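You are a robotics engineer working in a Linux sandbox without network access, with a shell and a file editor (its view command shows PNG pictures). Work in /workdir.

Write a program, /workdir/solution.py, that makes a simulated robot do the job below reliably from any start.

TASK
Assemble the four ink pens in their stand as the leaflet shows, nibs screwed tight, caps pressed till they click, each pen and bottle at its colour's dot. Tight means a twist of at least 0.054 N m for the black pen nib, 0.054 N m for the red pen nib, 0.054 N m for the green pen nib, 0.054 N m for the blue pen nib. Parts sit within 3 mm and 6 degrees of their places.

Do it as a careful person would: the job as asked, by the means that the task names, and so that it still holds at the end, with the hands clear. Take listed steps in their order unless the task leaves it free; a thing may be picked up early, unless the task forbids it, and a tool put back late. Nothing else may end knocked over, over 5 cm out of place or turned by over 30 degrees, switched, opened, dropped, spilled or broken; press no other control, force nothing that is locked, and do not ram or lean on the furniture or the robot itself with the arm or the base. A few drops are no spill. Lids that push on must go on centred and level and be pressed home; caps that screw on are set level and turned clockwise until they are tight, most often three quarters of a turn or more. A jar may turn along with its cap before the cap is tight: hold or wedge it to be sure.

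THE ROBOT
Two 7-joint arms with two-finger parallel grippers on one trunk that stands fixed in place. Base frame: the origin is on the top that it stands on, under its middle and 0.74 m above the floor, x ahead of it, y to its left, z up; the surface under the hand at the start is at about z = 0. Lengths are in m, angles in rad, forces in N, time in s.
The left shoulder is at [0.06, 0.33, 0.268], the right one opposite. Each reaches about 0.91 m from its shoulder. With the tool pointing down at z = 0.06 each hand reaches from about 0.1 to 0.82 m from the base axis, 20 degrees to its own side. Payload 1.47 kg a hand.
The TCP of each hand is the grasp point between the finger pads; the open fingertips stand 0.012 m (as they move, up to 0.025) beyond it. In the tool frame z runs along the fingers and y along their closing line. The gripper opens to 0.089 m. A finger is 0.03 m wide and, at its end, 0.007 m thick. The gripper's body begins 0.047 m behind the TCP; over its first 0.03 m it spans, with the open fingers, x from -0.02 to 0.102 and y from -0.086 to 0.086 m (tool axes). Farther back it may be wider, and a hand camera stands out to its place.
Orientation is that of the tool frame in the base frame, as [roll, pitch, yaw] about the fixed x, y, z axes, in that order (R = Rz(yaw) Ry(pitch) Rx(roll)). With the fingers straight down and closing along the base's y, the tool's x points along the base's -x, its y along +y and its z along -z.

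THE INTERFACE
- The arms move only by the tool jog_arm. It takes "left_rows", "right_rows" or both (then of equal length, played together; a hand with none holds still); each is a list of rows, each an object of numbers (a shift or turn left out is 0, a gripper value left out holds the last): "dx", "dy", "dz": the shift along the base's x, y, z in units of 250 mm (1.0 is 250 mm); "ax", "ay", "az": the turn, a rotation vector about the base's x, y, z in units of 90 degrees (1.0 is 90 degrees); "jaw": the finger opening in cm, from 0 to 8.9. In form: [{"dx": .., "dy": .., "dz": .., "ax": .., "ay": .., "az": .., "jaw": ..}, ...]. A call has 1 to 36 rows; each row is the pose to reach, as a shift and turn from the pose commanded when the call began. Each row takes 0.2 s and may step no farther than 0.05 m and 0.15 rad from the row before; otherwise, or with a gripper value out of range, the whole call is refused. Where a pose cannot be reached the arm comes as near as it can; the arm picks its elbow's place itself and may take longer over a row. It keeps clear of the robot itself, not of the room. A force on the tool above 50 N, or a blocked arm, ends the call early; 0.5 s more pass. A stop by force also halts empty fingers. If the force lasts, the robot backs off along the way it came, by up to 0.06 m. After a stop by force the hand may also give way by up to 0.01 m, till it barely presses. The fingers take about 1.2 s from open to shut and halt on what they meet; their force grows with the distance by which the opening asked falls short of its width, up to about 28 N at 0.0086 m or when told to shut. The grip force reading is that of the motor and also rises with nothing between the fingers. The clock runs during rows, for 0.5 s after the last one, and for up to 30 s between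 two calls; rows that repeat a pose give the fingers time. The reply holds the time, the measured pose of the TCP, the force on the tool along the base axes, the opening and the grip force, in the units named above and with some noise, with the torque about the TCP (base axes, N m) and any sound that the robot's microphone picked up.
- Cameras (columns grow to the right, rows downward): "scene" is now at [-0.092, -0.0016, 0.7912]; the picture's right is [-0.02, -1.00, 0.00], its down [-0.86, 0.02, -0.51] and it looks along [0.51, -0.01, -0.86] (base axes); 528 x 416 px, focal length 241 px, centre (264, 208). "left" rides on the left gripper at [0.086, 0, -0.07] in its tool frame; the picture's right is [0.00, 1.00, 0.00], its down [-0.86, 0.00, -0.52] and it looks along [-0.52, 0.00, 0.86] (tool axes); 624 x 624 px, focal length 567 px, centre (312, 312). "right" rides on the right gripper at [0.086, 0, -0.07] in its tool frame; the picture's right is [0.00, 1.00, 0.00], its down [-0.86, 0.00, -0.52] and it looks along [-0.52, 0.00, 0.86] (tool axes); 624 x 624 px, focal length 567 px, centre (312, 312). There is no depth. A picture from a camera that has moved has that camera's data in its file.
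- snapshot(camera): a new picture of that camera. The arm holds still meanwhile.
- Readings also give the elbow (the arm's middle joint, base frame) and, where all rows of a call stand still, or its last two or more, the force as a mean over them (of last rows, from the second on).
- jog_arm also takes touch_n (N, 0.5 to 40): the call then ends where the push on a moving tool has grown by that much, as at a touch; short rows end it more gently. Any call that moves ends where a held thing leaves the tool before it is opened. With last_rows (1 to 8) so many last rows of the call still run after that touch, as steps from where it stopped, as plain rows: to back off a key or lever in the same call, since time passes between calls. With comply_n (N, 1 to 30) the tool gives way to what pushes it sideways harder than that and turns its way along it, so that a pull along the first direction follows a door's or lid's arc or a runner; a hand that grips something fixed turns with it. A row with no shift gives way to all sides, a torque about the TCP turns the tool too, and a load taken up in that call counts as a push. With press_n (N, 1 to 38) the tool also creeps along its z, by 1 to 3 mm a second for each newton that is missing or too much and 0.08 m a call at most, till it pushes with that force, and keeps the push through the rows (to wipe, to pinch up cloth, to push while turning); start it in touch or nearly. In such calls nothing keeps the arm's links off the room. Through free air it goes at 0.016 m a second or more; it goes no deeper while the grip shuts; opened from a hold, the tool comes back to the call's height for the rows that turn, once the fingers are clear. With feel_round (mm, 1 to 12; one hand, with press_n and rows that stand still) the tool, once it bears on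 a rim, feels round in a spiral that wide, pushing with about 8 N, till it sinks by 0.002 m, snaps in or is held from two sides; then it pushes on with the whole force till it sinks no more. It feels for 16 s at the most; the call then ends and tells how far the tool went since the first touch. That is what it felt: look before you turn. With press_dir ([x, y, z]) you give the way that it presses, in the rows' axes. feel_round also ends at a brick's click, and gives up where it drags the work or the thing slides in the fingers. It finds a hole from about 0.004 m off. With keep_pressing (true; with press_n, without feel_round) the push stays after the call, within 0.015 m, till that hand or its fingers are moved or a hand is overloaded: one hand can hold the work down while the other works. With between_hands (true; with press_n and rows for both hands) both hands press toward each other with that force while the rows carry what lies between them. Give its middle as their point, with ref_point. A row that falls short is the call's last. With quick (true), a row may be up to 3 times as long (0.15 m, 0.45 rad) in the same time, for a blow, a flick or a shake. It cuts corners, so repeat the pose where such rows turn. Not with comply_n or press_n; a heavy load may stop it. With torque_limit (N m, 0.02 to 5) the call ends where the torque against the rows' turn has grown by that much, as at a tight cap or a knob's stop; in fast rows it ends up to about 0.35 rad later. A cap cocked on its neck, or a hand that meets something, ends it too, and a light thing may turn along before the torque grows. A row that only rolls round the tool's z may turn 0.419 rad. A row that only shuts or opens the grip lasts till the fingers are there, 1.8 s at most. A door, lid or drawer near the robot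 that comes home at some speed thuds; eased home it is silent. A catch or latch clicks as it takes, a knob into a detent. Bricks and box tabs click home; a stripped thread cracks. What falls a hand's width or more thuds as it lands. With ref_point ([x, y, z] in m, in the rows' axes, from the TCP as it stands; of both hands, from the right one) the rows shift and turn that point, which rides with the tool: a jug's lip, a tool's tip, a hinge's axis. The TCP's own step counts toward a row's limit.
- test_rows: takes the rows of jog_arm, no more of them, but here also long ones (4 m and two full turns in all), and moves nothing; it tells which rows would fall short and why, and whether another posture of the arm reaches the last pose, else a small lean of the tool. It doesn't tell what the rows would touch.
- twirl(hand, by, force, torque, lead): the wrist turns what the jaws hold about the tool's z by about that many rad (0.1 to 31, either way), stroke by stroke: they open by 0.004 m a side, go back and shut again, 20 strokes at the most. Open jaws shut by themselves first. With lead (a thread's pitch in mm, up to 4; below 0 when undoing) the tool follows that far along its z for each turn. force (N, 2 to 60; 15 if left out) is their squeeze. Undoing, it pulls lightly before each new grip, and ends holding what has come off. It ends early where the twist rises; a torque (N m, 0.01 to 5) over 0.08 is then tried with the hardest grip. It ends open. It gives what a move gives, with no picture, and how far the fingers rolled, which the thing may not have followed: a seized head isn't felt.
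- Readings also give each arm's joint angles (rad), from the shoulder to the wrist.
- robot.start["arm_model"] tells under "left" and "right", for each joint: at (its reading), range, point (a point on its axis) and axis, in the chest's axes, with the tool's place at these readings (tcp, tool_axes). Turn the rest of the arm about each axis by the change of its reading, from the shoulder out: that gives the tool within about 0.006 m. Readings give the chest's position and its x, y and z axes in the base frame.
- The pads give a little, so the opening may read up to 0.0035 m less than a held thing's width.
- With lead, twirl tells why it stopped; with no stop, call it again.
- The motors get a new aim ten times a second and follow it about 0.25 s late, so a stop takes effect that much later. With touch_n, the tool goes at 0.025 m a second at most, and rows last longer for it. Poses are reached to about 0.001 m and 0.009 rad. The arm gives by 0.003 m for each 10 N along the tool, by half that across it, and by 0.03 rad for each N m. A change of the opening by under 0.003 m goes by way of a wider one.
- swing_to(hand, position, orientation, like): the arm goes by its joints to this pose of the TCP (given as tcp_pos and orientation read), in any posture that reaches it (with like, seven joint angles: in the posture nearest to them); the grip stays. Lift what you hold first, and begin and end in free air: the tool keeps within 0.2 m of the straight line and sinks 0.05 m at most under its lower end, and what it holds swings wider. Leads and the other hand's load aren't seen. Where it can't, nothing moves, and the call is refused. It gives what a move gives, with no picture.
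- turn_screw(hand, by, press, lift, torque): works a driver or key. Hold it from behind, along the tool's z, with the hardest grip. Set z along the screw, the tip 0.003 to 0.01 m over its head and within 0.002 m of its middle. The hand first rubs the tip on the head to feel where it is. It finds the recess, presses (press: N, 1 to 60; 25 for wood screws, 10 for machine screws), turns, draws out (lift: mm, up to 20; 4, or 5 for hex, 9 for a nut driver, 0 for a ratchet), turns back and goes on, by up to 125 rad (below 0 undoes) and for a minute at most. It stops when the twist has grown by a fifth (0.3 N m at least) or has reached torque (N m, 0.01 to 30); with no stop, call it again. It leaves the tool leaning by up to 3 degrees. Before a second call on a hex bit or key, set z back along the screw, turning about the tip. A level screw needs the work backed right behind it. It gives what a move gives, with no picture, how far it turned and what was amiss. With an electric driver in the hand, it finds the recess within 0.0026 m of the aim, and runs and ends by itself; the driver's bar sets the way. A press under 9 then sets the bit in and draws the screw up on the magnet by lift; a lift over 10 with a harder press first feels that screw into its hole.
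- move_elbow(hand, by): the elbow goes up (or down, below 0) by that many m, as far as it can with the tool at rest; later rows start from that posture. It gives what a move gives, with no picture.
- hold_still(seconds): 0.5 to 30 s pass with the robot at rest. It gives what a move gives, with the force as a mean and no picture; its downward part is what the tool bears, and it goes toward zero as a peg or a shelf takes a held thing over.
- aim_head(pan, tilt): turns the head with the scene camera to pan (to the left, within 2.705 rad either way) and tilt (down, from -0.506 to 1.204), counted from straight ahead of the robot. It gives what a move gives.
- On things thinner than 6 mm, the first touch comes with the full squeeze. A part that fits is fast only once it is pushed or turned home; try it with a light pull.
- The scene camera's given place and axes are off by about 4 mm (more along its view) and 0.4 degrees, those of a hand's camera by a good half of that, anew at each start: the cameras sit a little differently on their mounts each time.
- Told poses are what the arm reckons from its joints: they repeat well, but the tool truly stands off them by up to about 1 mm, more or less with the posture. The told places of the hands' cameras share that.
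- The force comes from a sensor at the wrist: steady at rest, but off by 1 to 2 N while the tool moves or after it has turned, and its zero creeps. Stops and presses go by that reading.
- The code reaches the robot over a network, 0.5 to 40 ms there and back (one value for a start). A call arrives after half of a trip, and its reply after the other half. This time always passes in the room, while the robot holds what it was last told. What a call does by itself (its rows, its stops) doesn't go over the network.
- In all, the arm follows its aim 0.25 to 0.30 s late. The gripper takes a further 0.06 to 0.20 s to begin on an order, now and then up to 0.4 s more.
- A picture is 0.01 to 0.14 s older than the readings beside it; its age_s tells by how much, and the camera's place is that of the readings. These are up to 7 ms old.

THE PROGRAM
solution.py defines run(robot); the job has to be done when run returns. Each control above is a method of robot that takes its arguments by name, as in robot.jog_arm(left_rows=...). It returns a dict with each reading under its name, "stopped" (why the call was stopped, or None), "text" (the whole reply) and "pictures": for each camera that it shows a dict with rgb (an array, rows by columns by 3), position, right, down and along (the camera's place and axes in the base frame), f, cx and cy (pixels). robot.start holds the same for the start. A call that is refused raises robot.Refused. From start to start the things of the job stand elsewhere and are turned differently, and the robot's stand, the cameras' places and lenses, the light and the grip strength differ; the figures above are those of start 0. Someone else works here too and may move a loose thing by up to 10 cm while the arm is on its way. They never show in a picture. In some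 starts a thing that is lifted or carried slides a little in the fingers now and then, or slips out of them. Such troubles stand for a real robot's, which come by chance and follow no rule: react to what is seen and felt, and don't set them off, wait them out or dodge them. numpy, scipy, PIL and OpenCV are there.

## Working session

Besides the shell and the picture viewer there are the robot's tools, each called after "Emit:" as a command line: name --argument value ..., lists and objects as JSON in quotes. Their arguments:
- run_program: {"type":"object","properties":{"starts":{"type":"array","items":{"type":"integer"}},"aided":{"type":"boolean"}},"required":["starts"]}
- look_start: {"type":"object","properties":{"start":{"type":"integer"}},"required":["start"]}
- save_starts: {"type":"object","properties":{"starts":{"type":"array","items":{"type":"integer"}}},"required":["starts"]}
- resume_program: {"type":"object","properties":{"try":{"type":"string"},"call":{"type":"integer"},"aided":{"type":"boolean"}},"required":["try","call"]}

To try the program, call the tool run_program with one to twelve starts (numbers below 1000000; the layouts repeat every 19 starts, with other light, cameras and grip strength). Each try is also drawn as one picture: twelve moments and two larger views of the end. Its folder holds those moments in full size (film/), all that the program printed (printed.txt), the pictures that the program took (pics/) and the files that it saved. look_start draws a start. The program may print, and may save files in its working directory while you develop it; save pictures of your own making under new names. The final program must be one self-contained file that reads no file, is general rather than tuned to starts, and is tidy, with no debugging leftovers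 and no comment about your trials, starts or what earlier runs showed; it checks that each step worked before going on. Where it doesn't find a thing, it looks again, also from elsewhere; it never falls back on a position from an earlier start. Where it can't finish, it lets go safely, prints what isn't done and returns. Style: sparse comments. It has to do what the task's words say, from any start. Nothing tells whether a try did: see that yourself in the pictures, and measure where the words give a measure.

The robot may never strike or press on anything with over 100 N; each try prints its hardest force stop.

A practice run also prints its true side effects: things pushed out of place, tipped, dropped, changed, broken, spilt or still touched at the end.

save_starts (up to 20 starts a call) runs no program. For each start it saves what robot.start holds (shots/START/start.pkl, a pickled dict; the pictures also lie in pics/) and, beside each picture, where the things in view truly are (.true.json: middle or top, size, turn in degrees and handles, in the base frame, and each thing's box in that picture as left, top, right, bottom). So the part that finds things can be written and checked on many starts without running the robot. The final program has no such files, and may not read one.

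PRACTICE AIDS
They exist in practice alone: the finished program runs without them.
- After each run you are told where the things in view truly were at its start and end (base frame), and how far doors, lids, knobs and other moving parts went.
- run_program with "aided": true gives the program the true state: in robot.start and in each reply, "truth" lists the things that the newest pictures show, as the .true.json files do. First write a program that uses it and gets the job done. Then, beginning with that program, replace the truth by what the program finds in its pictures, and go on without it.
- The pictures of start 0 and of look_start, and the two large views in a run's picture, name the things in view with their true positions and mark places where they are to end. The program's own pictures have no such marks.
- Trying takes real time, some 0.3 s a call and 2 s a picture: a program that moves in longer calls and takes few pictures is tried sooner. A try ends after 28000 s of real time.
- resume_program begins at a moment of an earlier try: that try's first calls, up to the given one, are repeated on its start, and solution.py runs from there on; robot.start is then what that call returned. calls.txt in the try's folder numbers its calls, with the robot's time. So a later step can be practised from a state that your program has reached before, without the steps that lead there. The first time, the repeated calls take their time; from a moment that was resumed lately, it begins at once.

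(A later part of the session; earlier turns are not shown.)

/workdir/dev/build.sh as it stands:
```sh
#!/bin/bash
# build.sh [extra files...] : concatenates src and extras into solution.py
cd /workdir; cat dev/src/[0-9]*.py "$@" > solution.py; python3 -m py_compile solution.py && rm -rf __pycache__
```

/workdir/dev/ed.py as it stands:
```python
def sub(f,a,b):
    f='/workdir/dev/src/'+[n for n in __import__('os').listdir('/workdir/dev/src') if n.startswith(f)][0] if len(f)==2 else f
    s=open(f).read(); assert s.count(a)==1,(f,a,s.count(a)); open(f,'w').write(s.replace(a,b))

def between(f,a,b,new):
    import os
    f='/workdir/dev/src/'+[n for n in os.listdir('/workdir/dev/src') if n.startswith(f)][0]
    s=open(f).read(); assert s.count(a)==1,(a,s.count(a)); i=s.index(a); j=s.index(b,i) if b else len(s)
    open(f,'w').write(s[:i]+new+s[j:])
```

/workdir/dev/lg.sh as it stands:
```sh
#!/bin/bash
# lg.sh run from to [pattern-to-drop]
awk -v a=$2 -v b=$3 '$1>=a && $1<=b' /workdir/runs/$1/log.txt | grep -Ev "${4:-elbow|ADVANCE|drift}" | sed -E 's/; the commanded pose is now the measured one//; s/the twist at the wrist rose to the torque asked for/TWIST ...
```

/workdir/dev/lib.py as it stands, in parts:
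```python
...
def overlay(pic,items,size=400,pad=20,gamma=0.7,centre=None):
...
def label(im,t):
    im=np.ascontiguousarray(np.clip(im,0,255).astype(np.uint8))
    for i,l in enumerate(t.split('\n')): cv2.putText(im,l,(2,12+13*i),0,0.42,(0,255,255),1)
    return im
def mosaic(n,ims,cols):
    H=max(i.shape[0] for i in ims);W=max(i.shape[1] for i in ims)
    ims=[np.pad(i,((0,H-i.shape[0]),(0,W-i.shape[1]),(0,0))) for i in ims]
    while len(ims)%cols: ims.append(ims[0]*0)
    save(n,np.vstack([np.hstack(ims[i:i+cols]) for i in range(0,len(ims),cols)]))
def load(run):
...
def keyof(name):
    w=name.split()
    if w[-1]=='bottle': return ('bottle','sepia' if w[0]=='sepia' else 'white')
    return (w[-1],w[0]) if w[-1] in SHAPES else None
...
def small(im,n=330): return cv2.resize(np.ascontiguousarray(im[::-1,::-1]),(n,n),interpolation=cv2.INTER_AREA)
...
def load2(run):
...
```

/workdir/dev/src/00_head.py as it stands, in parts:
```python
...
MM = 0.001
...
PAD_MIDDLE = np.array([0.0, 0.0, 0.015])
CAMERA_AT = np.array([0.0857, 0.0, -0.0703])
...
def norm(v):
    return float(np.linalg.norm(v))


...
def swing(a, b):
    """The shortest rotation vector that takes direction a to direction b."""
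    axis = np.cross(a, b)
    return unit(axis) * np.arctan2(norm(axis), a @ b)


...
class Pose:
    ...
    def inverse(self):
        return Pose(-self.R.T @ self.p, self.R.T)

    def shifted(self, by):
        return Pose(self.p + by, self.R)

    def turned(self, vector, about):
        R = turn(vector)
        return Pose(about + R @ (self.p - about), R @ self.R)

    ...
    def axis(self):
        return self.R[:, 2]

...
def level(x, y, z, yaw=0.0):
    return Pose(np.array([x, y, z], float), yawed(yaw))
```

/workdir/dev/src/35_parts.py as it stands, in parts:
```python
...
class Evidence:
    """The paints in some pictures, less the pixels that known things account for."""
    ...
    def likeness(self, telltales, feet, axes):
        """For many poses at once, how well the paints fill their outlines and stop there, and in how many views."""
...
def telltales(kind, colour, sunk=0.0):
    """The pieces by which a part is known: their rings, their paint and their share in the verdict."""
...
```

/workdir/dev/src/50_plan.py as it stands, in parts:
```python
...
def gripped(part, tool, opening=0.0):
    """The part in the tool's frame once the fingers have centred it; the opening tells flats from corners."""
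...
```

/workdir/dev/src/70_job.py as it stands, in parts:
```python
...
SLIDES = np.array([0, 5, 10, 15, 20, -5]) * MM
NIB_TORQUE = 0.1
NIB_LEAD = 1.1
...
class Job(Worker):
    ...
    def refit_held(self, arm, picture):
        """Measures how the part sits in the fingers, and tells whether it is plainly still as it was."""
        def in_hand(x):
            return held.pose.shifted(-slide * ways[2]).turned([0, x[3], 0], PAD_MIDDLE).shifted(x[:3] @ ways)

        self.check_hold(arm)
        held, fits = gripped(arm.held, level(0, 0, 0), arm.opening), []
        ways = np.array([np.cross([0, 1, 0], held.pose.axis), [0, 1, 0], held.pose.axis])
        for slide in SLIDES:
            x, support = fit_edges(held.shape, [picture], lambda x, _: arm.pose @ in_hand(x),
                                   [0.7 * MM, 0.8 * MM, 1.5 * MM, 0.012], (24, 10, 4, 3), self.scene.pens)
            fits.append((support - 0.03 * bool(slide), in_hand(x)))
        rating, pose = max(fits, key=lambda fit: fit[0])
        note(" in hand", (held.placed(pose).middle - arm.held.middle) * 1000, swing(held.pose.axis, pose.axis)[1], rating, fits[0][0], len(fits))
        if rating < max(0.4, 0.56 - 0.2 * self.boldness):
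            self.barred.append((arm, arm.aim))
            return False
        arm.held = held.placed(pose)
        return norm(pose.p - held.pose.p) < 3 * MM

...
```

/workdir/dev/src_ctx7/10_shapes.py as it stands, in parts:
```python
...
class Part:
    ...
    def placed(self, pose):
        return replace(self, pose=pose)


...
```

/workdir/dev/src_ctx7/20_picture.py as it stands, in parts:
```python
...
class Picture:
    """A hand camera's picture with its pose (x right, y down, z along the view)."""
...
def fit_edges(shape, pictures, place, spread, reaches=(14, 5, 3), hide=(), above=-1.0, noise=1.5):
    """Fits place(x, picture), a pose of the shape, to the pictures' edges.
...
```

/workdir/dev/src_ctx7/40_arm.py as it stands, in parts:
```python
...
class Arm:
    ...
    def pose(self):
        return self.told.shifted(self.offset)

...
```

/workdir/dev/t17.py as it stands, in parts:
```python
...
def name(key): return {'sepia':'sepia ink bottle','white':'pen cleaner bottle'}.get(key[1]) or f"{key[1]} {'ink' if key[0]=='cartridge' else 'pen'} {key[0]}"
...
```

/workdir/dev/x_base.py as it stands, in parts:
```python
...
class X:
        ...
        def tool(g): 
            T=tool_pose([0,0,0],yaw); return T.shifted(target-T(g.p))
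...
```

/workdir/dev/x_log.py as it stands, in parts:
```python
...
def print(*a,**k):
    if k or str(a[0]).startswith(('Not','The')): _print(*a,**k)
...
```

```bash
cd /workdir/dev; cat > pv.py <<'E'
# pv.py run from to : mosaic of the run's own pictures numbered in this range
from lib import *
import os
fs=sorted(glob.glob(f'/workdir/runs/{sys.argv[1]}/pics/*.png'),key=lambda f:int(os.path.basename(f).split('_')[0]))
ims=[label(small(255*(cv2.imread(f)[:,:,::-1]/255)**.7,250),os.path.basename(f)) for f in fs if int(sys.argv[2])<=int(os.path.basename(f).split('_')[0])<=int(sys.argv[3])]
mosaic('a',ims,6); print(len(fs),len(ims))
E
ls ../runs/027_start104/pics | grep png | head -60 | tr '\n' ' '; grep -c snapshot ../runs/027_start104/calls.txt; grep snapshot ../runs/027_start104/calls.txt | head -50 | cut -d' ' -f1 | tr '\n' ' '
```

```text
000_left.png 000_right.png 000_scene.png 004_left.png 007_left.png 010_left.png 013_left.png 016_left.png 018_left.png 021_left.png 023_left.png 026_left.png 028_left.png 030_left.png 035_right.png 038_right.png 040_right.png 043_right.png 045_right.png 048_right.png 050_right.png 052_right.png 055_right.png 057_right.png 065_left.png 077_left.png 083_left.png 086_left.png 100_left.png 106_left.png 109_left.png 122_left.png 132_left.png 138_left.png 145_left.png 150_left.png 165_right.png 167_right.png 169_right.png 172_right.png 174_right.png 176_right.png 180_right.png 192_right.png 197_right.png 204_left.png 216_left.png 222_left.png 227_right.png 229_right.png 236_left.png 246_left.png 251_left.png 254_left.png 264_left.png 270_left.png 273_left.png 284_left.png 289_left.png 292_left.png 116
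3 6 8 11 13 15 17 19 21 23 25 29 31 33 35 37 39 41 43 45 47 53 63 68 71 82 87 90 101 110 115 121 126 139 141 143 145 147 149 153 163 168 174 185 190 195 197 203 212 217 
```

```bash
cd /workdir/dev; python3 pv.py 027_start104 109 197
```

```text
119 15
```

View /workdir/pics/a.png

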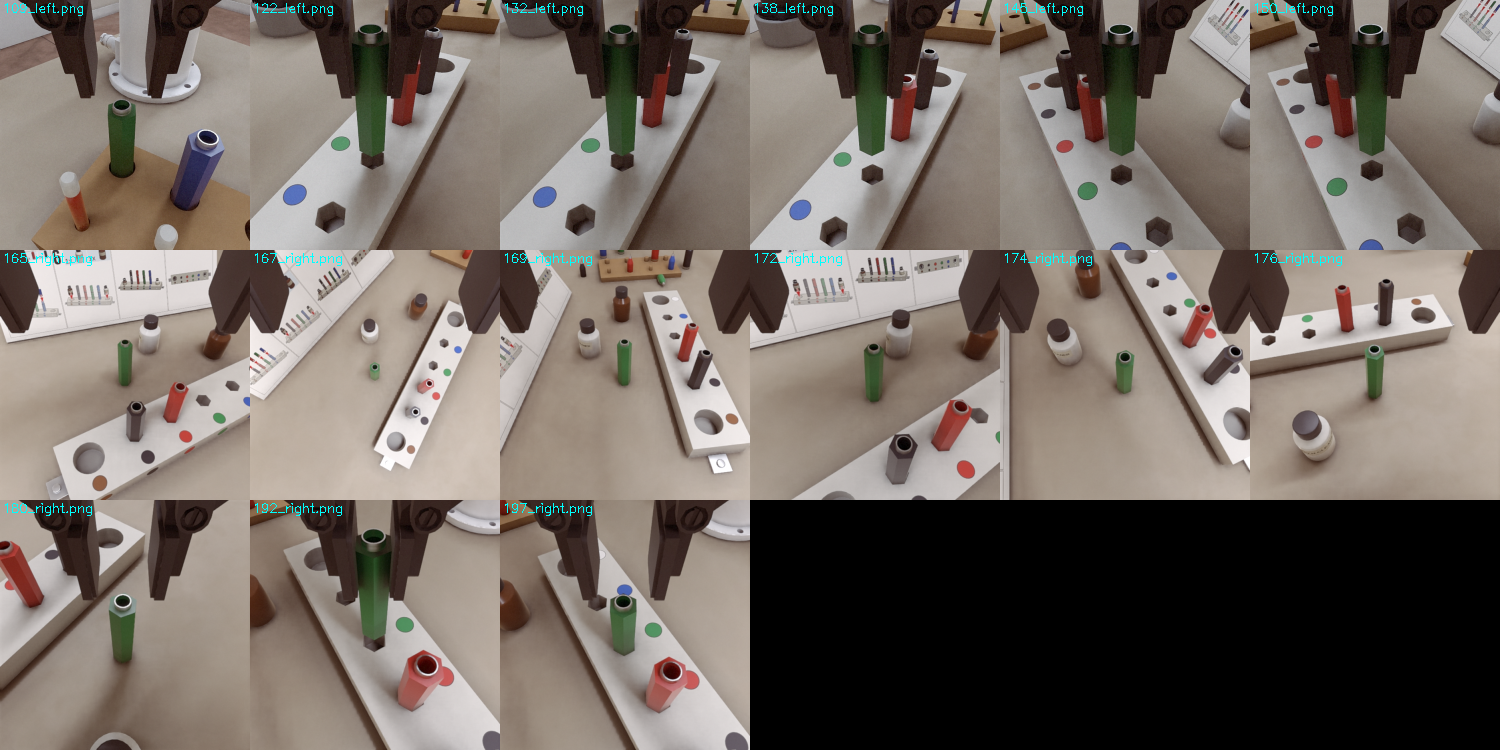

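```bash
cd /workdir/dev; ./build.sh dev/x_log.py; cat x_log.py; cat x_force.py
```

```text
import pickle, time, traceback
np.set_printoptions(precision=2,suppress=True,linewidth=250)
_LOG=open('log.txt','w'); _S=dict(n=0,t=0,truth={},pics=[],job=None,hist=[])
def _fmt(a):
    if isinstance(a,Part): return f"{a.colour}-{a.kind}@{np.round(a.middle*1000,1)} t{np.degrees(np.arccos(np.clip(a.pose.axis[2],-1,1))):.0f}"
    if isinstance(a,(float,np.floating)): return f"{a:.3f}"
    if isinstance(a,tuple): return '('+' '.join(map(_fmt,a))+')'
    return str(a).replace('\n',' | ')
def note(*a): print(f"{_S['n']:4d} {_S['t']:6.1f}",*map(_fmt,a),file=_LOG,flush=True)
_call=Link.call
def _logged(self,control,**k):
    r=_call(self,control,**k); _S['n']+=1; _S['t']=self.readings.get('t',0); job=_S['job']
    if _S['t']>_S.get('limit',2200): raise SystemExit('dev time limit')
    extra=[l for l in r.get('text','').split('\n') if l.startswith('heard')]
    if extra or (r.get('stopped') and 'as much as was asked' not in r['stopped']): note('  !',control,extra,r.get('stopped'))
    if control=='move_elbow': note('  elbow',k,self.readings[k['hand']+'_joint angles'])
    for t in r.get('truth',[]) if control=='snapshot' else []:
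        o=_S['truth'].get(t['name'])
        if o and ('holder' in t['name'] or 'leaflet' in t['name']) and norm(np.subtract(o['centre'],t['centre']))>0.002: note('  MOVED',t['name'],o['centre'],t['centre'],o['yaw'],t['yaw'])
        _S['truth'][t['name']]=t
    _S['hist'].append((_S['n'],control,{a:b for a,b in k.items() if 'rows' not in a},{a:b for a,b in r.items() if a not in('pictures','truth')}))
    if control=='snapshot' and k['camera']!='scene':
        arm=job.arms[k['camera']=='right']; d=dict(r['pictures'][arm.side]); d['rgb']=cv2.imencode('.png',np.asarray(d['rgb'],np.uint8))[1]
        sc=job.scene; P=lambda q:(q.p,q.R)
        _S['pics'].append(dict(n=_S['n'],side=arm.side,data=d,p=arm.told.p,R=arm.told.R,opening=arm.opening,truth=r.get('truth'),held=arm.held and (arm.held.key,P(arm.held.pose)),
            scene=sc and dict(fix={n:P(q) for n,q in sc.fixtures.items()},parts={n:P(q.pose) for n,q in sc.parts.items()},seated=set(sc.seated),places=sc.places)))
        if arm.held and r.get('truth'):
            for t in r['truth']:
                w=t['name'].split()
                if w[-1]==arm.held.kind and w[0]==arm.held.colour.replace('white','pen'):
                    note('  true in hand',(arm.pose.inverse()(t['centre'])-arm.held.middle)*1000,'tilt',t['tilt'])
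    return r
Link.call=_logged
def _name(key): return {'sepia':'sepia ink bottle','white':'pen cleaner bottle'}.get(key[1]) or f"{key[1]} {'ink' if key[0]=='cartridge' else 'pen'} {key[0]}"
_fetch=Job.fetch
def _fetch2(self,part):
    t=_S['truth'].get(_name(part.key))
    if t and (not part.upright or t['tilt']>5 or norm(part.middle-t['centre'])>0.004): note(' FETCH',part,'true',(t['centre']-part.middle)*1000,t['tilt'],t['yaw'],np.degrees(bearing(part.pose.axis)))
    return _fetch(self,part)
Job.fetch=_fetch2
_print=print
def print(*a,**k):
    if k or str(a[0]).startswith(('Not','The')): _print(*a,**k)
def run(robot):
    job=_S['job']=Job(robot); t0=time.time()
    try: job.work()
    except Exception: note(traceback.format_exc()); raise
    finally:
        note('END done',job.scene and len(job.scene.seated),'real',time.time()-t0,'cpu',time.process_time())
        pickle.dump(dict(pics=_S['pics'],truth=_S['truth'],hist=_S['hist'],start={k:v for k,v in robot.start.items() if k!='pictures'},**{a.side:dict(mp=a.mount.p,mR=a.mount.R,offset=a.offset,white=a.white) for a in job.arms}),open('data.pkl','wb'))

# forced drops, no screwing or pressing
_F=dict(rng=None,done=set(),P=0.55,left=None)
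_follow=Arm.follow
def _dropping(self,poses,jaw=None,**o):
    if self.held and not self.held.endwise and not o and jaw is None:
        if _F['rng'] is None: _F['rng']=np.random.default_rng(int(abs(self.mount.p[0])*1e9))
        if self.held.key not in _F['done']:
            _F['done'].add(self.held.key); _F['left']=int(_F['rng'].integers(4,36)) if _F['rng'].random()<_F['P'] else None
        k=_F['left']
        if k is not None and k<min(len(poses),33):
            _F['left']=None; rows=self.rows((poses+[poses[-1]]*2)[:k+3])
            for j,r in enumerate(rows[self.side+'_rows']): r['jaw']=0 if j<k else self.held.shape.width*100+0.8
            self.link.call('jog_arm',**rows); self.forget_aim(); note('FORCED',self.held.key,poses[k](self.held.middle)*1000)
            return dict(stopped='forced')
        if k is not None: _F['left']-=len(poses)
    elif o: _F['left']=None
    return _follow(self,poses,jaw,**o)
Arm.follow=_dropping
Arm.holds=property(lambda self: self.held.squeeze+0.004<self.opening<self.held.span+0.005)
SEATS['nib']=Seat(104,97,89.4,89.4,86); SEATS['cap']=Seat(131,117,88,88,86)
Job.fasten=lambda self,key: self.fastened.add(key)
ROUNDS=2; ATTEMPTS=5
def _assemble2(self):
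    rounds=collections.Counter(); dead=set()
    while True:
        m=[k for k in self.missing() if k[1] not in dead]; keys=[k for k in m if k[0]==m[0][0]]
        if not keys: return
        for key in sorted(keys,key=lambda k:-self.scene.places[k[1]]):
            self.install(key,rounds[key]); rounds[key]+=1
            if key not in self.scene.seated and rounds[key]>=ROUNDS: note('FAILED',key); dead.add(key[1])
        self.audit()
Job.assemble=_assemble2
```

Emit:
run_program --starts '[104,102]' --aided true

```text
start 104: the program ran to its end; ended at 984 s after 503 calls; force stops 0; side effects: none; picture: runs/028_start104/film.png
truly, at the start (base frame, m): black pen barrel middle [0.254, 0.209, 0.048], turned -74.0 degrees; red pen barrel middle [0.303, 0.224, 0.048], turned -74.0 degrees; green pen barrel middle [0.154, 0.18, 0.048], turned -74.0 degrees; green ink cartridge middle [0.318, 0.174, 0.044], turned -74.0 degrees; blue pen barrel middle [0.204, 0.195, 0.048], turned -74.0 degrees; sepia ink bottle middle [0.385, -0.303, 0.032], turned 11.0 degrees; pen cleaner bottle middle [0.449, -0.211, 0.032], turned 119.0 degrees; black pen cap middle [0.193, -0.502, 0.024], turned -88.0 degrees; red pen nib middle [0.346, -0.475, 0.033], turned -89.0 degrees; red pen cap middle [0.273, -0.529, 0.036], turned 178.0 degrees; green pen cap middle [0.354, -0.612, 0.024], turned 20.0 degrees; blue pen nib middle [0.242, -0.477, 0.033], turned -89.0 degrees; blue pen cap middle [0.406, -0.591, 0.024], turned 71.0 degrees; leaflet middle [0.625, -0.218, 0.133], turned -102.0 degrees; barrel holder middle [0.236, 0.177, 0.013], turned -74.0 degrees
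truly, at the end (base frame, m): black pen barrel middle [0.306, -0.102, 0.048], turned -93.0 degrees; red pen barrel middle [0.306, -0.154, 0.048], turned -93.0 degrees; red ink cartridge middle [0.306, -0.154, 0.066], turned -80.0 degrees; green pen barrel middle [0.306, -0.206, 0.048], turned -93.0 degrees; green ink cartridge middle [0.306, -0.206, 0.066], turned 176.0 degrees; blue pen barrel middle [0.306, -0.258, 0.048], turned -33.0 degrees; blue ink cartridge middle [0.306, -0.258, 0.066], turned -106.0 degrees; sepia ink bottle middle [0.307, -0.044, 0.038], turned 146.0 degrees; pen cleaner bottle middle [0.306, -0.316, 0.038], turned -30.0 degrees; black pen cap middle [0.306, -0.102, 0.11], turned -167.0 degrees; red pen cap middle [0.306, -0.154, 0.11], turned -83.0 degrees; green pen cap middle [0.306, -0.206, 0.11], turned -158.0 degrees; blue pen cap middle [0.306, -0.258, 0.11], turned -108.0 degrees; nib holder middle [0.321, -0.502, 0.011], turned -89.0 degrees; barrel holder middle [0.236, 0.177, 0.013], turned -74.0 degrees
The pens are assembled and the bottles are in place.

start 102: the program ran to its end; ended at 978 s after 512 calls; force stops 0; side effects: none; picture: runs/028_start102/film.png
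truly, at the start (base frame, m): black pen barrel middle [0.41, 0.379, 0.048], turned -109.0 degrees; black ink cartridge middle [0.344, 0.347, 0.044], turned -109.0 degrees; red pen barrel middle [0.459, 0.362, 0.048], turned -109.0 degrees; green pen barrel middle [0.312, 0.413, 0.048], turned -109.0 degrees; green ink cartridge middle [0.442, 0.313, 0.044], turned -109.0 degrees; blue pen barrel middle [0.361, 0.396, 0.048], turned -109.0 degrees; blue ink cartridge middle [0.393, 0.33, 0.044], turned -109.0 degrees; sepia ink bottle middle [0.404, -0.102, 0.032], turned 53.0 degrees; pen cleaner bottle middle [0.423, 0.009, 0.032], turned 4.0 degrees; black pen nib middle [0.393, -0.226, 0.021], turned 69.0 degrees; black pen cap middle [0.189, -0.288, 0.024], turned -147.0 degrees; red pen nib middle [0.373, -0.28, 0.033], turned -92.0 degrees; red pen cap middle [0.301, -0.403, 0.024], turned 7.0 degrees; green pen cap middle [0.349, -0.41, 0.024], turned 52.0 degrees; blue pen cap middle [0.476, -0.338, 0.01], turned 86.0 degrees; leaflet middle [0.608, -0.048, 0.133], turned -99.0 degrees
truly, at the end (base frame, m): black pen barrel middle [0.306, 0.098, 0.048], turned -153.0 degrees; red pen barrel middle [0.306, 0.046, 0.048], turned -153.0 degrees; green pen barrel middle [0.306, -0.006, 0.048], turned -93.0 degrees; blue pen barrel middle [0.306, -0.058, 0.048], turned -153.0 degrees; sepia ink bottle middle [0.306, 0.156, 0.038], turned -90.0 degrees; pen cleaner bottle middle [0.307, -0.116, 0.038], turned -54.0 degrees; black pen cap middle [0.306, 0.098, 0.11], turned -78.0 degrees; red pen cap middle [0.306, 0.046, 0.11], turned 146.0 degrees; green pen cap middle [0.306, -0.006, 0.11], turned -98.0 degrees; blue pen cap middle [0.306, -0.058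, 0.11], turned 100.0 degrees; barrel holder middle [0.377, 0.364, 0.013], turned -109.0 degrees; nib holder middle [0.346, -0.305, 0.011], turned -92.0 degrees
The pens are assembled and the bottles are in place.
```

```bash
cd /workdir/dev; W=170 ./lg.sh 028_start104 85 108 'seated|spotted|ADVANCE'; cat ../runs/027_start104/pics/122_left.json | cut -c1-600; cat t39.py; cat > q.py <<'E'
from lib import *
D,E,get=load2('028_start104')
n=[n for n,e in E.items() if e['held'] and e['held'][0]==('barrel','green')][0]
ims=[get(n).image]+[cv2.imread(f'/workdir/runs/027_start104/pics/{k}_left.png')[:,:,::-1] for k in (122,132,138,145)]
mosaic('a',[(255*(np.asarray(i,float)/255)**.6)[::-1,::-1][20:460,200:420] for i in ims],5)
E
python3 q.py
```

```text
 85 121.8 lowered 6.28 6 [ 0. -0.3 0. ]
 88 124.9 plans seating_grasps (1.28 left 2.38 0.25) (1.92 left -1.80 0.25) 0.02
 91 127.1 confirm green-barrel@[154.9 179.4 47.4] t0 [-0.53 0.39 0.12] 0.87 0.86
 94 131.7 shut 16.80 [16.29 -0.47 78.83] [-0.1 -0.2 0.1]
 102 142.3 true in hand [-1.03 0.2 -0.28] tilt 1
 102 142.3 in hand [ 0.04 -0.23 -0.06] 0.00 0.91 0.91 6
 102 142.3 drift [-0.14 0.14 -0.18] 0.87
 104 146.4 lowered 5.61 6 [-0.1 -0.2 -0.3]
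 107 149.2 plans seating_grasps (1.30 left 2.36 0.25) (1.85 left 0.27 0.25) 0.02
{"position": [0.3581, -0.2987, 0.1702], "right": [-0.8672, -0.498, 0.0015], "down": [-0.3472, 0.6069, 0.7149], "along": [-0.3569, 0.6195, -0.6993], "f": 567.0, "cx": 312.0, "cy": 312.0, "age_s": 0.026}
# replay of refit_held on first in-hand pictures; prints gross errors
from lib import *
import lib
from collections import defaultdict
last={}
def note(*a):
    if 'in hand' in a[0]: last['r']=a[3:]
lib.note=note
class A: pass
class J(Job):
    def __init__(s): s.barred=[]; s.boldness=1
    def check_hold(s,a): pass
def cases():
    for run in sorted(glob.glob('/workdir/runs/0[23]*_*')):
        try: D,E,get=load2(run)
        except Exception: continue
        prev=None
        for n,e in E.items():
            first=e['held'] and not prev; prev=e['held']
            if first and e['truth']:
                t=[t for t in e['truth'] if keyof(t['name'])==e['held'][0]]
                if t and (len(sys.argv)<2 or e['held'][0][0] in sys.argv[1]): yield run[-11:].strip('/s').replace('start','')+':%d'%n,get(n),E[n],t[0]
res=defaultdict(list); bad=[]
for name,p,e,t in cases():
    a=A(); a.pose=a.aim=p.T; a.held=p.held; a.opening=e['opening']; j=J(); j.scene=p.scene
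    true=p.T.inverse()(t['centre']); before=(true-a.held.middle)*1000
    j.refit_held(a,p); err=(true-a.held.middle)*1000; tilt=np.degrees(np.arccos(min(1,(p.T@a.held.pose).axis[2])))
    res[a.held.kind,'level' if abs(a.held.pose.axis[2])<0.7 else 'up'].append([*err,last['r'][0]])
    if norm(err)>2.2 or abs(tilt-t['tilt'])>3 or last['r'][0]<0.65: print(name,a.held.key,'lean %.1f'%np.arccos(-p.held.pose.axis[2]),before.round(1),'->',err.round(1),'tilt %.0f/%d'%(tilt,t['tilt']),np.array(last['r']))
for k in sorted(res): r=np.array(res[k]); print(k,len(r),np.median(r,0),np.percentile(np.linalg.norm(r[:,:3],axis=1),90).round(2),np.percentile(r[:,3],5).round(2))
```

View /workdir/pics/a.png

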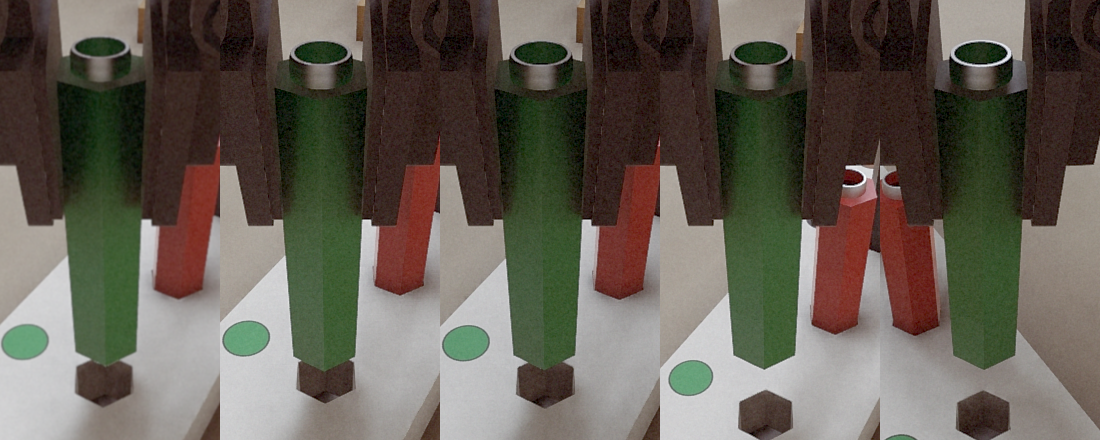

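```bash
cd /workdir/dev; cat >> lib.py <<'E'
def plain_pic(run,name,D,opening):
    side=name.split('_')[1]; c=D[side]; d=json.load(open(f'/workdir/runs/{run}/pics/{name}.json')); d['rgb']=cv2.imread(f'/workdir/runs/{run}/pics/{name}.png')[:,:,::-1]
    e=[e for e in D['pics'] if e['side']==side][0]; ax=lambda d:Rotation.from_matrix(np.array([d['right'],d['down'],d['along']]).T).as_matrix()
    R=ax(d)@ax(e['data']).T@e['R']; bias=np.array(e['data']['position'])-Pose(e['p'],e['R'])(CAMERA_AT)
    p=Picture(d,types.SimpleNamespace(side=side,mount=Pose(c['mp'],c['mR']),offset=c['offset'],white=c['white'],calibrated=True,opening=opening,told=Pose(d['position']-bias-R@CAMERA_AT,R)))
    p.T=p.tool.shifted(c['offset']); return p
E
cat > q.py <<'E'
from lib import *
D,E,get=load2('028_start104')
n=[n for n,e in E.items() if e['held'] and e['held'][0]==('barrel','green')][0]; p0=get(n); held=p0.held
print(held.pose.p*1000,held.pose.axis, 'pick',get(91).T.p*1000,get(91).T.axis)
p=plain_pic('027_start104','109_left',D,.027); print('pick',p.T.p*1000,p.T.axis)
ways=np.array([np.cross([0,1,0],held.pose.axis),[0,1,0],held.pose.axis]); ims=[]
for p in [p0]+[plain_pic('027_start104',f'{k}_left',D,.0168) for k in (122,132,138,145,150)]:
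    fits=[]
    for dx in (-4,0,4,8):
      for dz in (-4,0,4,8):
        f=lambda x:held.pose.shifted(np.array([dx,0,dz])*MM@ways).turned([0,x[3],0],PAD_MIDDLE).shifted(x[:3]@ways)
        x,s=fit_edges(held.shape,[p],lambda x,_:p.T@f(x),[3*MM,.8*MM,3*MM,.05],(24,10,4,3)); fits.append((s,f(x)))
    s,q=max(fits,key=lambda f:f[0]); print('%.2f'%s,ways@(q.p-held.pose.p)*1000,swing(held.pose.axis,q.axis),'foot',(p.T@q).p*1000,'tool',p.T.p*1000,p.T.axis)
E
python3 q.py
```

```text
[16.29  0.   78.83] [-0.25  0.   -0.97] pick [157.8  177.4  131.85] [-0.18  0.17 -0.97]
pick [157.13 176.28 131.87] [-0.17  0.17 -0.97]
0.91 [-0.18 -0.23  0.07] [0. 0. 0.] foot [ 306.88 -206.61   44.53] tool [ 308.7  -210.3   124.85] [-0.13  0.22 -0.97]
0.85 [-1.79 -0.22  1.54] [-0.   -0.03 -0.  ] foot [ 307.5  -209.62   44.18] tool [ 308.49 -211.37  123.04] [-0.13  0.21 -0.97]
0.88 [-1.23 -0.22  1.48] [-0.   -0.04 -0.  ] foot [ 306.84 -207.94   45.  ] tool [ 308.1  -210.17  123.93] [-0.13  0.21 -0.97]
0.86 [-1.2  -0.22  1.57] [-0.   -0.04 -0.  ] foot [ 306.4  -207.38   63.22] tool [ 307.69 -209.66  142.05] [-0.13  0.21 -0.97]
0.89 [-1.47 -0.21  1.81] [-0.   -0.05 -0.  ] foot [ 306.63 -208.16   64.2 ] tool [ 304.83 -210.39  142.77] [ 0.13  0.22 -0.97]
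0.88 [-1.48 -0.21  1.81] [-0.   -0.05 -0.  ] foot [ 306.55 -207.17   56.47] tool [ 304.9  -209.89  135.03] [ 0.13  0.23 -0.97]
```

```bash
cd /workdir/dev; cat > q.py <<'E'
from lib import *
D,E,get=load2('028_start104')
n=[n for n,e in E.items() if e['held'] and e['held'][0]==('barrel','green')][0]; p0=get(n); held=p0.held
ways=np.array([np.cross([0,1,0],held.pose.axis),[0,1,0],held.pose.axis]); ims=[]
for p in [p0]+[plain_pic('027_start104',f'{k}_left',D,.0168) for k in (122,132)]:
  for sp in ([.7*MM,.8*MM,1.5*MM,.012],[1.5*MM,.8*MM,2*MM,.04]):
    fits=[]
    for dz in SLIDES:
        f=lambda x:held.pose.shifted(-dz*ways[2]).turned([0,x[3],0],PAD_MIDDLE).shifted(x[:3]@ways)
        x,s=fit_edges(held.shape,[p],lambda x,_:p.T@f(x),sp,(24,10,4,3),p0.scene.pens); fits.append((s,f(x)))
    s,q=max(fits,key=lambda f:f[0]); print(np.array([f[0] for f in fits]),ways@(q.p-held.pose.p)*1000,'%.3f'%swing(held.pose.axis,q.axis)[1],'foot',(p.T@q).p*1000)
    ims.append(overlay(p,[(held.shape,p.T@q)],600,10)[:,180:420])
mosaic('a',ims,6)
E
python3 q.py
```

```text
[0.92 0.89 0.65 0.57 0.6  0.5 ] [-0.13 -0.23  0.05] 0.002 foot [ 306.85 -206.57   44.52]
[0.9  0.67 0.66 0.57 0.62 0.56] [-0.14 -0.23 -0.02] 0.005 foot [ 306.86 -206.58   44.44]
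[0.6  0.57 0.64 0.63 0.55 0.51] [-1.21 -0.19 -9.43] 0.009 foot [ 307.18 -209.18   33.21]
[0.82 0.8  0.64 0.7  0.56 0.56] [-1.4  -0.23  0.85] -0.022 foot [ 307.31 -209.28   43.48]
[0.58 0.54 0.58 0.68 0.62 0.53] [ -1.91  -0.24 -16.46] 0.014 foot [ 307.18 -208.59   27.07]
[0.79 0.78 0.62 0.67 0.68 0.6 ] [-0.79 -0.22  0.81] -0.030 foot [ 306.62 -207.56   44.34]
```

View /workdir/pics/a.png

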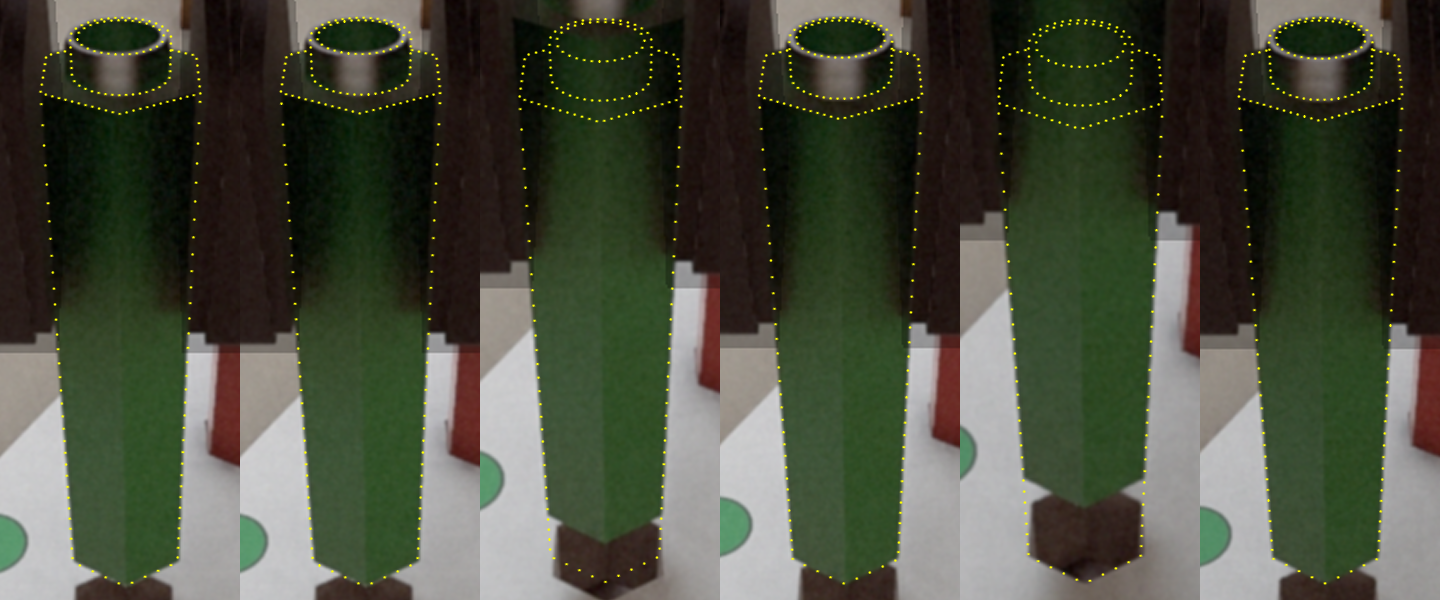

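```bash
cd /workdir/dev; (python3 t39.py > o1.txt 2>&1 &  sleep 5; cat > e.py <<'E'
from ed import *
sub('70','''        for slide in SLIDES:
            x, support = fit_edges(held.shape, [picture], lambda x, _: arm.pose @ in_hand(x),
                                   [0.7 * MM, 0.8 * MM, 1.5 * MM, 0.012], (24, 10, 4, 3), self.scene.pens)
            fits.append((support - 0.03 * bool(slide), in_hand(x)))''','''        for slide, (doubt, spread) in itertools.product(SLIDES, PLAYS):
            x, support = fit_edges(held.shape, [picture], lambda x, _: arm.pose @ in_hand(x), spread, (24, 10, 4, 3),
                                   self.scene.pens)
            fits.append((support - 0.03 * bool(slide) - doubt, in_hand(x)))''')
sub('70','''NIB_TORQUE =''','''PLAYS = ((0.0, [0.7 * MM, 0.8 * MM, 1.5 * MM, 0.012]), (0.06, [2 * MM, 0.8 * MM, 2 * MM, 0.05]))
NIB_TORQUE =''')
E
python3 e.py; python3 t39.py > o2.txt 2>&1; wait); cut -c1-150 o1.txt; echo; cut -c1-150 o2.txt
```

```text
021_18:234 ('cartridge', 'blue') lean 1.0 [-0.7 -0.2  0.2] -> [-1.4 -0.7  1.8] tilt 1/0 [0.86 0.85 6.  ]
021_2:141 ('cartridge', 'black') lean 0.2 [ 1.3 -0.4 -0.9] -> [ 2.  -0.3 -1.2] tilt 0/0 [0.75 0.66 6.  ]
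021_6:332 ('cap', 'black') lean 0.9 [-0.5 -0.4 -0.3] -> [-2.  -0.6  2. ] tilt 1/1 [0.9  0.88 6.  ]
023_1:131 ('barrel', 'red') lean 1.0 [ 0.1 -0.3  2.5] -> [ 0.2 -0.2  2.7] tilt 0/2 [0.73 0.73 6.  ]
023_1:575 ('cap', 'green') lean 1.0 [ 2.3  0.1 -3. ] -> [ 3.2 -0.3 -2.2] tilt 0/2 [0.71 0.71 6.  ]
023_10:651 ('nib', 'blue') lean 1.2 [-19.4   1.6   8. ] -> [-16.8   0.9   5.5] tilt 1/177 [0.53 0.48 6.  ]
023_12:637 ('cap', 'red') lean 1.0 [0.3 0.1 0.7] -> [-0.9  0.3  2.7] tilt 1/0 [0.86 0.86 6.  ]
023_12:724 ('bottle', 'sepia') lean 0.0 [ 8.6 -0.8 24.2] -> [ 8.6 -0.8 24.2] tilt 0/19 [0.29 0.27 6.  ]
023_14:385 ('cartridge', 'black') lean 1.2 [15.9  1.6 17.3] -> [15.9  1.6 17.3] tilt 0/38 [0.39 0.3  6.  ]
023_14:603 ('cap', 'red') lean 1.0 [-1.6  0.3 -0.4] -> [-2.3  0.5  1.3] tilt 1/1 [0.92 0.9  6.  ]
023_4:592 ('nib', 'green') lean 1.0 [ 0.   0.6 -0.6] -> [ 1.9  0.8 -2.9] tilt 0/1 [0.83 0.83 6.  ]
025_10:522 ('nib', 'green') lean 0.2 [ 0.8 -0.7  0.8] -> [-0.4 -0.8  2.1] tilt 0/0 [0.92 0.9  6.  ]
025_11:263 ('cartridge', 'green') lean 1.1 [-0.7 -0.4  1.6] -> [-1.9 -1.1  1.4] tilt 0/1 [0.74 0.74 6.  ]
025_14:496 ('nib', 'green') lean 0.9 [ 0.1  0.3 -3.1] -> [ 1.3  0.6 -2.1] tilt 1/2 [0.9 0.9 6. ]
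025_17:291 ('cartridge', 'red') lean 1.0 [-0.1  0.1 -0.9] -> [-12.    0.1  -8.3] tilt 0/0 [0.65 0.61 6.  ]
025_17:362 ('cartridge', 'red') lean 0.0 [ 11.2 -12.6  77.9] -> [ 10.5 -12.5  75.9] tilt 0/0 [0.67 0.67 6.  ]
025_8:218 ('cartridge', 'black') lean 1.6 [-0.1  0.4 -0.1] -> [ 0.2  0.9 -0.1] tilt 0/0 [0.57 0.57 6.  ]
026_23:409 ('cap', 'red') lean 1.1 [ 0.5 -0.2 -0.3] -> [ 0.9  0.  -0.6] tilt 0/1 [0.56 0.56 6.  ]
026_27:234 ('nib', 'black') lean 1.4 [-0.4 -0.2 -2.9] -> [ 0.6  0.  -2.9] tilt 0/0 [0.93 0.93 6.  ]
026_36:231 ('nib', 'black') lean 1.0 [ 1.  -0.7 -1.3] -> [ 1.8 -1.1 -1.3] tilt 1/1 [0.9 0.9 6. ]
('barrel', 'level') 16 [ 0.09 -0.07  0.3   0.89] 1.48 0.77
('barrel', 'up') 137 [ 0.14 -0.1   0.07  0.86] 1.45 0.72
('bottle', 'level') 6 [-0.3  -0.18 -0.01  0.94] 1.26 0.91
('bottle', 'up') 62 [0.29 0.06 0.09 0.94] 1.36 0.84
('cap', 'level') 34 [ 0.67  0.18 -0.27  0.88] 2.53 0.71
('cap', 'up') 101 [ 0.16  0.11 -0.21  0.85] 1.45 0.76
('cartridge', 'level') 28 [ 0.49 -0.18 -0.02  0.83] 2.43 0.6
('cartridge', 'up') 130 [-0.19 -0.17  0.15  0.92] 1.52 0.81
('nib', 'level') 29 [ 0.43 -0.22 -0.44  0.9 ] 2.61 0.82
('nib', 'up') 113 [-0.04  0.13 -0.07  0.93] 1.64 0.86

021_18:234 ('cartridge', 'blue') lean 1.0 [-0.7 -0.2  0.2] -> [-1.4 -0.7  1.8] tilt 1/0 [ 0.86  0.85 12.  ]
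021_2:141 ('cartridge', 'black') lean 0.2 [ 1.3 -0.4 -0.9] -> [ 2.  -0.3 -1.2] tilt 0/0 [ 0.75  0.66 12.  ]
021_6:332 ('cap', 'black') lean 0.9 [-0.5 -0.4 -0.3] -> [-2.  -0.6  2. ] tilt 1/1 [ 0.9   0.88 12.  ]
023_1:131 ('barrel', 'red') lean 1.0 [ 0.1 -0.3  2.5] -> [ 0.2 -0.2  2.7] tilt 0/2 [ 0.73  0.73 12.  ]
023_1:575 ('cap', 'green') lean 1.0 [ 2.3  0.1 -3. ] -> [ 2.6 -0.3 -1.3] tilt 0/2 [ 0.72  0.71 12.  ]
023_10:651 ('nib', 'blue') lean 1.2 [-19.4   1.6   8. ] -> [-16.8   0.9   5.5] tilt 1/177 [ 0.53  0.48 12.  ]
023_10:741 ('cap', 'black') lean 0.9 [-0.4  0.  -1.5] -> [ 3.2 -0.1 -9. ] tilt 6/1 [ 0.91  0.88 12.  ]
023_12:637 ('cap', 'red') lean 1.0 [0.3 0.1 0.7] -> [-0.9  0.3  2.7] tilt 1/0 [ 0.86  0.86 12.  ]
023_12:724 ('bottle', 'sepia') lean 0.0 [ 8.6 -0.8 24.2] -> [ 8.6 -0.8 24.2] tilt 0/19 [ 0.39  0.27 12.  ]
023_14:385 ('cartridge', 'black') lean 1.2 [15.9  1.6 17.3] -> [15.9  1.6 17.3] tilt 0/38 [ 0.39  0.3  12.  ]
023_14:603 ('cap', 'red') lean 1.0 [-1.6  0.3 -0.4] -> [-2.3  0.5  1.3] tilt 1/1 [ 0.92  0.9  12.  ]
023_4:592 ('nib', 'green') lean 1.0 [ 0.   0.6 -0.6] -> [ 1.9  0.8 -2.9] tilt 0/1 [ 0.83  0.83 12.  ]
023_9:307 ('cartridge', 'green') lean 1.2 [ 1.2 -0.  -0.9] -> [ 1.3 -0.3 -2.4] tilt 2/0 [ 0.86  0.74 12.  ]
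025_10:522 ('nib', 'green') lean 0.2 [ 0.8 -0.7  0.8] -> [-0.4 -0.8  2.1] tilt 0/0 [ 0.92  0.9  12.  ]
025_10:688 ('cap', 'green') lean 0.0 [ 0.6 -1.1 -0.1] -> [-1.5 -1.3  2.1] tilt 3/0 [ 0.72  0.71 12.  ]
025_11:263 ('cartridge', 'green') lean 1.1 [-0.7 -0.4  1.6] -> [-1.9 -1.1  1.4] tilt 0/1 [ 0.74  0.74 12.  ]
025_14:496 ('nib', 'green') lean 0.9 [ 0.1  0.3 -3.1] -> [ 1.3  0.6 -2.1] tilt 1/2 [ 0.9  0.9 12. ]
025_17:291 ('cartridge', 'red') lean 1.0 [-0.1  0.1 -0.9] -> [-16.1   0.  -14.5] tilt 2/0 [ 0.71  0.61 12.  ]
025_17:362 ('cartridge', 'red') lean 0.0 [ 11.2 -12.6  77.9] -> [ 10.5 -12.5  75.9] tilt 0/0 [ 0.67  0.67 12.  ]
025_17:402 ('cartridge', 'red') lean 0.0 [-0.6 -0.2  1. ] -> [ 1.9 -0.2 -1.2] tilt 0/1 [ 0.7   0.67 12.  ]
025_17:486 ('cartridge', 'blue') lean 1.0 [ 1.  -0.4  0.3] -> [-5.1 -0.2 -9.2] tilt 3/0 [ 0.78  0.74 12.  ]
025_17:753 ('cap', 'green') lean 0.0 [-1.1  0.2 -0.2] -> [-3.3  0.4  1.3] tilt 3/0 [ 0.81  0.74 12.  ]
025_4:349 ('cartridge', 'green') lean 1.0 [-0.1  0.7 -0.5] -> [ 0.5  0.4 -2.2] tilt 5/0 [ 0.75  0.63 12.  ]
025_8:218 ('cartridge', 'black') lean 1.6 [-0.1  0.4 -0.1] -> [ 0.2  0.9 -0.1] tilt 0/0 [ 0.57  0.57 12.  ]
026_27:234 ('nib', 'black') lean 1.4 [-0.4 -0.2 -2.9] -> [ 0.6  0.  -2.9] tilt 0/0 [ 0.93  0.93 12.  ]
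026_36:231 ('nib', 'black') lean 1.0 [ 1.  -0.7 -1.3] -> [ 1.8 -1.1 -1.3] tilt 1/1 [ 0.9  0.9 12. ]
('barrel', 'level') 16 [ 0.09 -0.07  0.3   0.89] 1.48 0.77
('barrel', 'up') 137 [ 0.14 -0.1   0.08  0.86] 1.45 0.72
('bottle', 'level') 6 [-0.3  -0.18 -0.01  0.94] 1.26 0.91
('bottle', 'up') 62 [0.29 0.06 0.09 0.94] 1.36 0.84
('cap', 'level') 33 [ 0.68  0.19 -0.24  0.88] 2.58 0.71
('cap', 'up') 102 [ 0.07  0.1  -0.17  0.85] 1.51 0.77
('cartridge', 'level') 28 [ 0.44 -0.22 -0.04  0.83] 5.11 0.62
('cartridge', 'up') 130 [-0.2  -0.17  0.13  0.92] 1.53 0.81
('nib', 'level') 29 [ 0.43 -0.22 -0.44  0.9 ] 2.61 0.82
('nib', 'up') 113 [-0.04  0.13 -0.07  0.93] 1.64 0.86
```

```bash
cd /workdir/dev; cat > t52.py <<'E'
# dumps candidate in-hand fits with support and likeness
from lib import *
half=int(sys.argv[1]); rng=np.random.default_rng(half); out=[]
for i,run in enumerate(sorted(glob.glob('/workdir/runs/0[23]*_*/data.pkl'))):
    if i%2!=half: continue
    run=run[:-9]; D,E,get=load2(run); prev=None
    for n,e in E.items():
        first=e['held'] and not prev; prev=e['held']
        t=first and [t for t in e['truth'] or [] if keyof(t['name'])==e['held'][0]]
        if not t: continue
        p=get(n); true=p.T.inverse()(t[0]['centre']); h0=gripped(p.held,level(0,0,0),e['opening']); ev=Evidence([p])
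        if norm(true-h0.middle)>.016: continue
        for mode in ('real','slide','tilt'):
            if mode!='real' and (rng.random()<.5 or norm(true-h0.middle)>.002): continue
            q=h0.pose
            if mode=='slide': q=q.shifted(q.axis*rng.uniform(3,14)*MM)
            if mode=='tilt': q=q.turned([0,rng.choice([-1,1])*rng.uniform(.03,.07),0],PAD_MIDDLE).shifted(rng.normal(size=3)*[MM,0,MM])
            ways=np.array([np.cross([0,1,0],q.axis),[0,1,0],q.axis]); F=[]
            for slide,(j,(_,spread)) in itertools.product(SLIDES,enumerate(PLAYS)):
                f=lambda x:q.shifted(-slide*ways[2]).turned([0,x[3],0],PAD_MIDDLE).shifted(x[:3]@ways)
                x,s=fit_edges(h0.shape,[p],lambda x,_:p.T@f(x),spread,(24,10,4,3),p.scene.pens); w=p.T@f(x)
                l=ev.likeness(telltales(*h0.key),w.p[None],w.axis[None])[0][0]
                F.append((slide*1000,j,s,l,*(ways@(h0.placed(f(x)).middle-true)*1000),np.degrees(swing(h0.pose.axis,f(x).axis)[1]),*x))
            out.append((run[-12:]+':%d'%n,h0.key,mode,np.array(F)))
pickle.dump(out,open(f'fits{half}.pkl','wb'))
E
(python3 t52.py 0 & python3 t52.py 1; wait); ls -la fits*.pkl
```

```text
-rw-r--r-- 1 agent agent 835932 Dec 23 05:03 fits0.pkl
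-rw-r--r-- 1 agent agent 750314 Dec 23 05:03 fits1.pkl
```

```bash
cd /workdir/dev; cat > t53.py <<'E'
import pickle,numpy as np,itertools
C=sum([pickle.load(open(f'fits{h}.pkl','rb')) for h in (0,1)],[])
def ev(w,sl,lo,show=False):
    r={}
    for nm,k,mode,F in C:
        sc=F[:,2]+w*F[:,3]-sl*(F[:,0]!=0)-lo*F[:,1]; b=F[sc.argmax()]
        bad=(abs(b[4])>2.5)*1+(abs(b[4])>4 or abs(b[6])>4.5)*1000
        r.setdefault(mode,[]).append(bad)
        if show and bad>=1000: print(nm,k,mode,b[:8].round(2),F[0,:8].round(2))
    return ' '.join(f"{m} {sum(v)%1000}/{sum(v)//1000}/{len(v)}" for m,v in sorted(r.items()))
if __name__=='__main__':
  for w,sl,lo in itertools.product((0,.3,.6,1),(.03,.07),(.06,.12,9)): print(w,sl,lo,ev(w,sl,lo))
E
python3 t53.py
```

```text
0 0.03 0.06 real 6/3/652 slide 0/1/328 tilt 8/1/316
0 0.03 0.12 real 4/1/652 slide 0/0/328 tilt 9/3/316
0 0.03 9 real 2/1/652 slide 0/0/328 tilt 17/9/316
0 0.07 0.06 real 4/0/652 slide 1/0/328 tilt 6/1/316
0 0.07 0.12 real 3/0/652 slide 0/0/328 tilt 7/2/316
0 0.07 9 real 2/0/652 slide 0/0/328 tilt 16/6/316
0.3 0.03 0.06 real 6/2/652 slide 0/1/328 tilt 7/1/316
0.3 0.03 0.12 real 4/1/652 slide 0/0/328 tilt 9/5/316
0.3 0.03 9 real 2/1/652 slide 0/0/328 tilt 16/12/316
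0.3 0.07 0.06 real 5/0/652 slide 1/0/328 tilt 6/1/316
0.3 0.07 0.12 real 3/0/652 slide 0/0/328 tilt 7/3/316
0.3 0.07 9 real 2/0/652 slide 0/0/328 tilt 16/6/316
0.6 0.03 0.06 real 6/2/652 slide 0/1/328 tilt 8/2/316
0.6 0.03 0.12 real 4/1/652 slide 0/0/328 tilt 7/5/316
0.6 0.03 9 real 2/1/652 slide 0/0/328 tilt 15/13/316
0.6 0.07 0.06 real 6/1/652 slide 1/0/328 tilt 6/1/316
0.6 0.07 0.12 real 4/1/652 slide 0/0/328 tilt 6/4/316
0.6 0.07 9 real 2/0/652 slide 0/0/328 tilt 16/8/316
1 0.03 0.06 real 7/8/652 slide 1/3/328 tilt 8/5/316
1 0.03 0.12 real 4/5/652 slide 0/1/328 tilt 7/7/316
1 0.03 9 real 2/4/652 slide 0/1/328 tilt 14/15/316
1 0.07 0.06 real 7/5/652 slide 2/1/328 tilt 6/3/316
1 0.07 0.12 real 4/3/652 slide 1/1/328 tilt 6/5/316
1 0.07 9 real 2/1/652 slide 0/0/328 tilt 15/12/316
```

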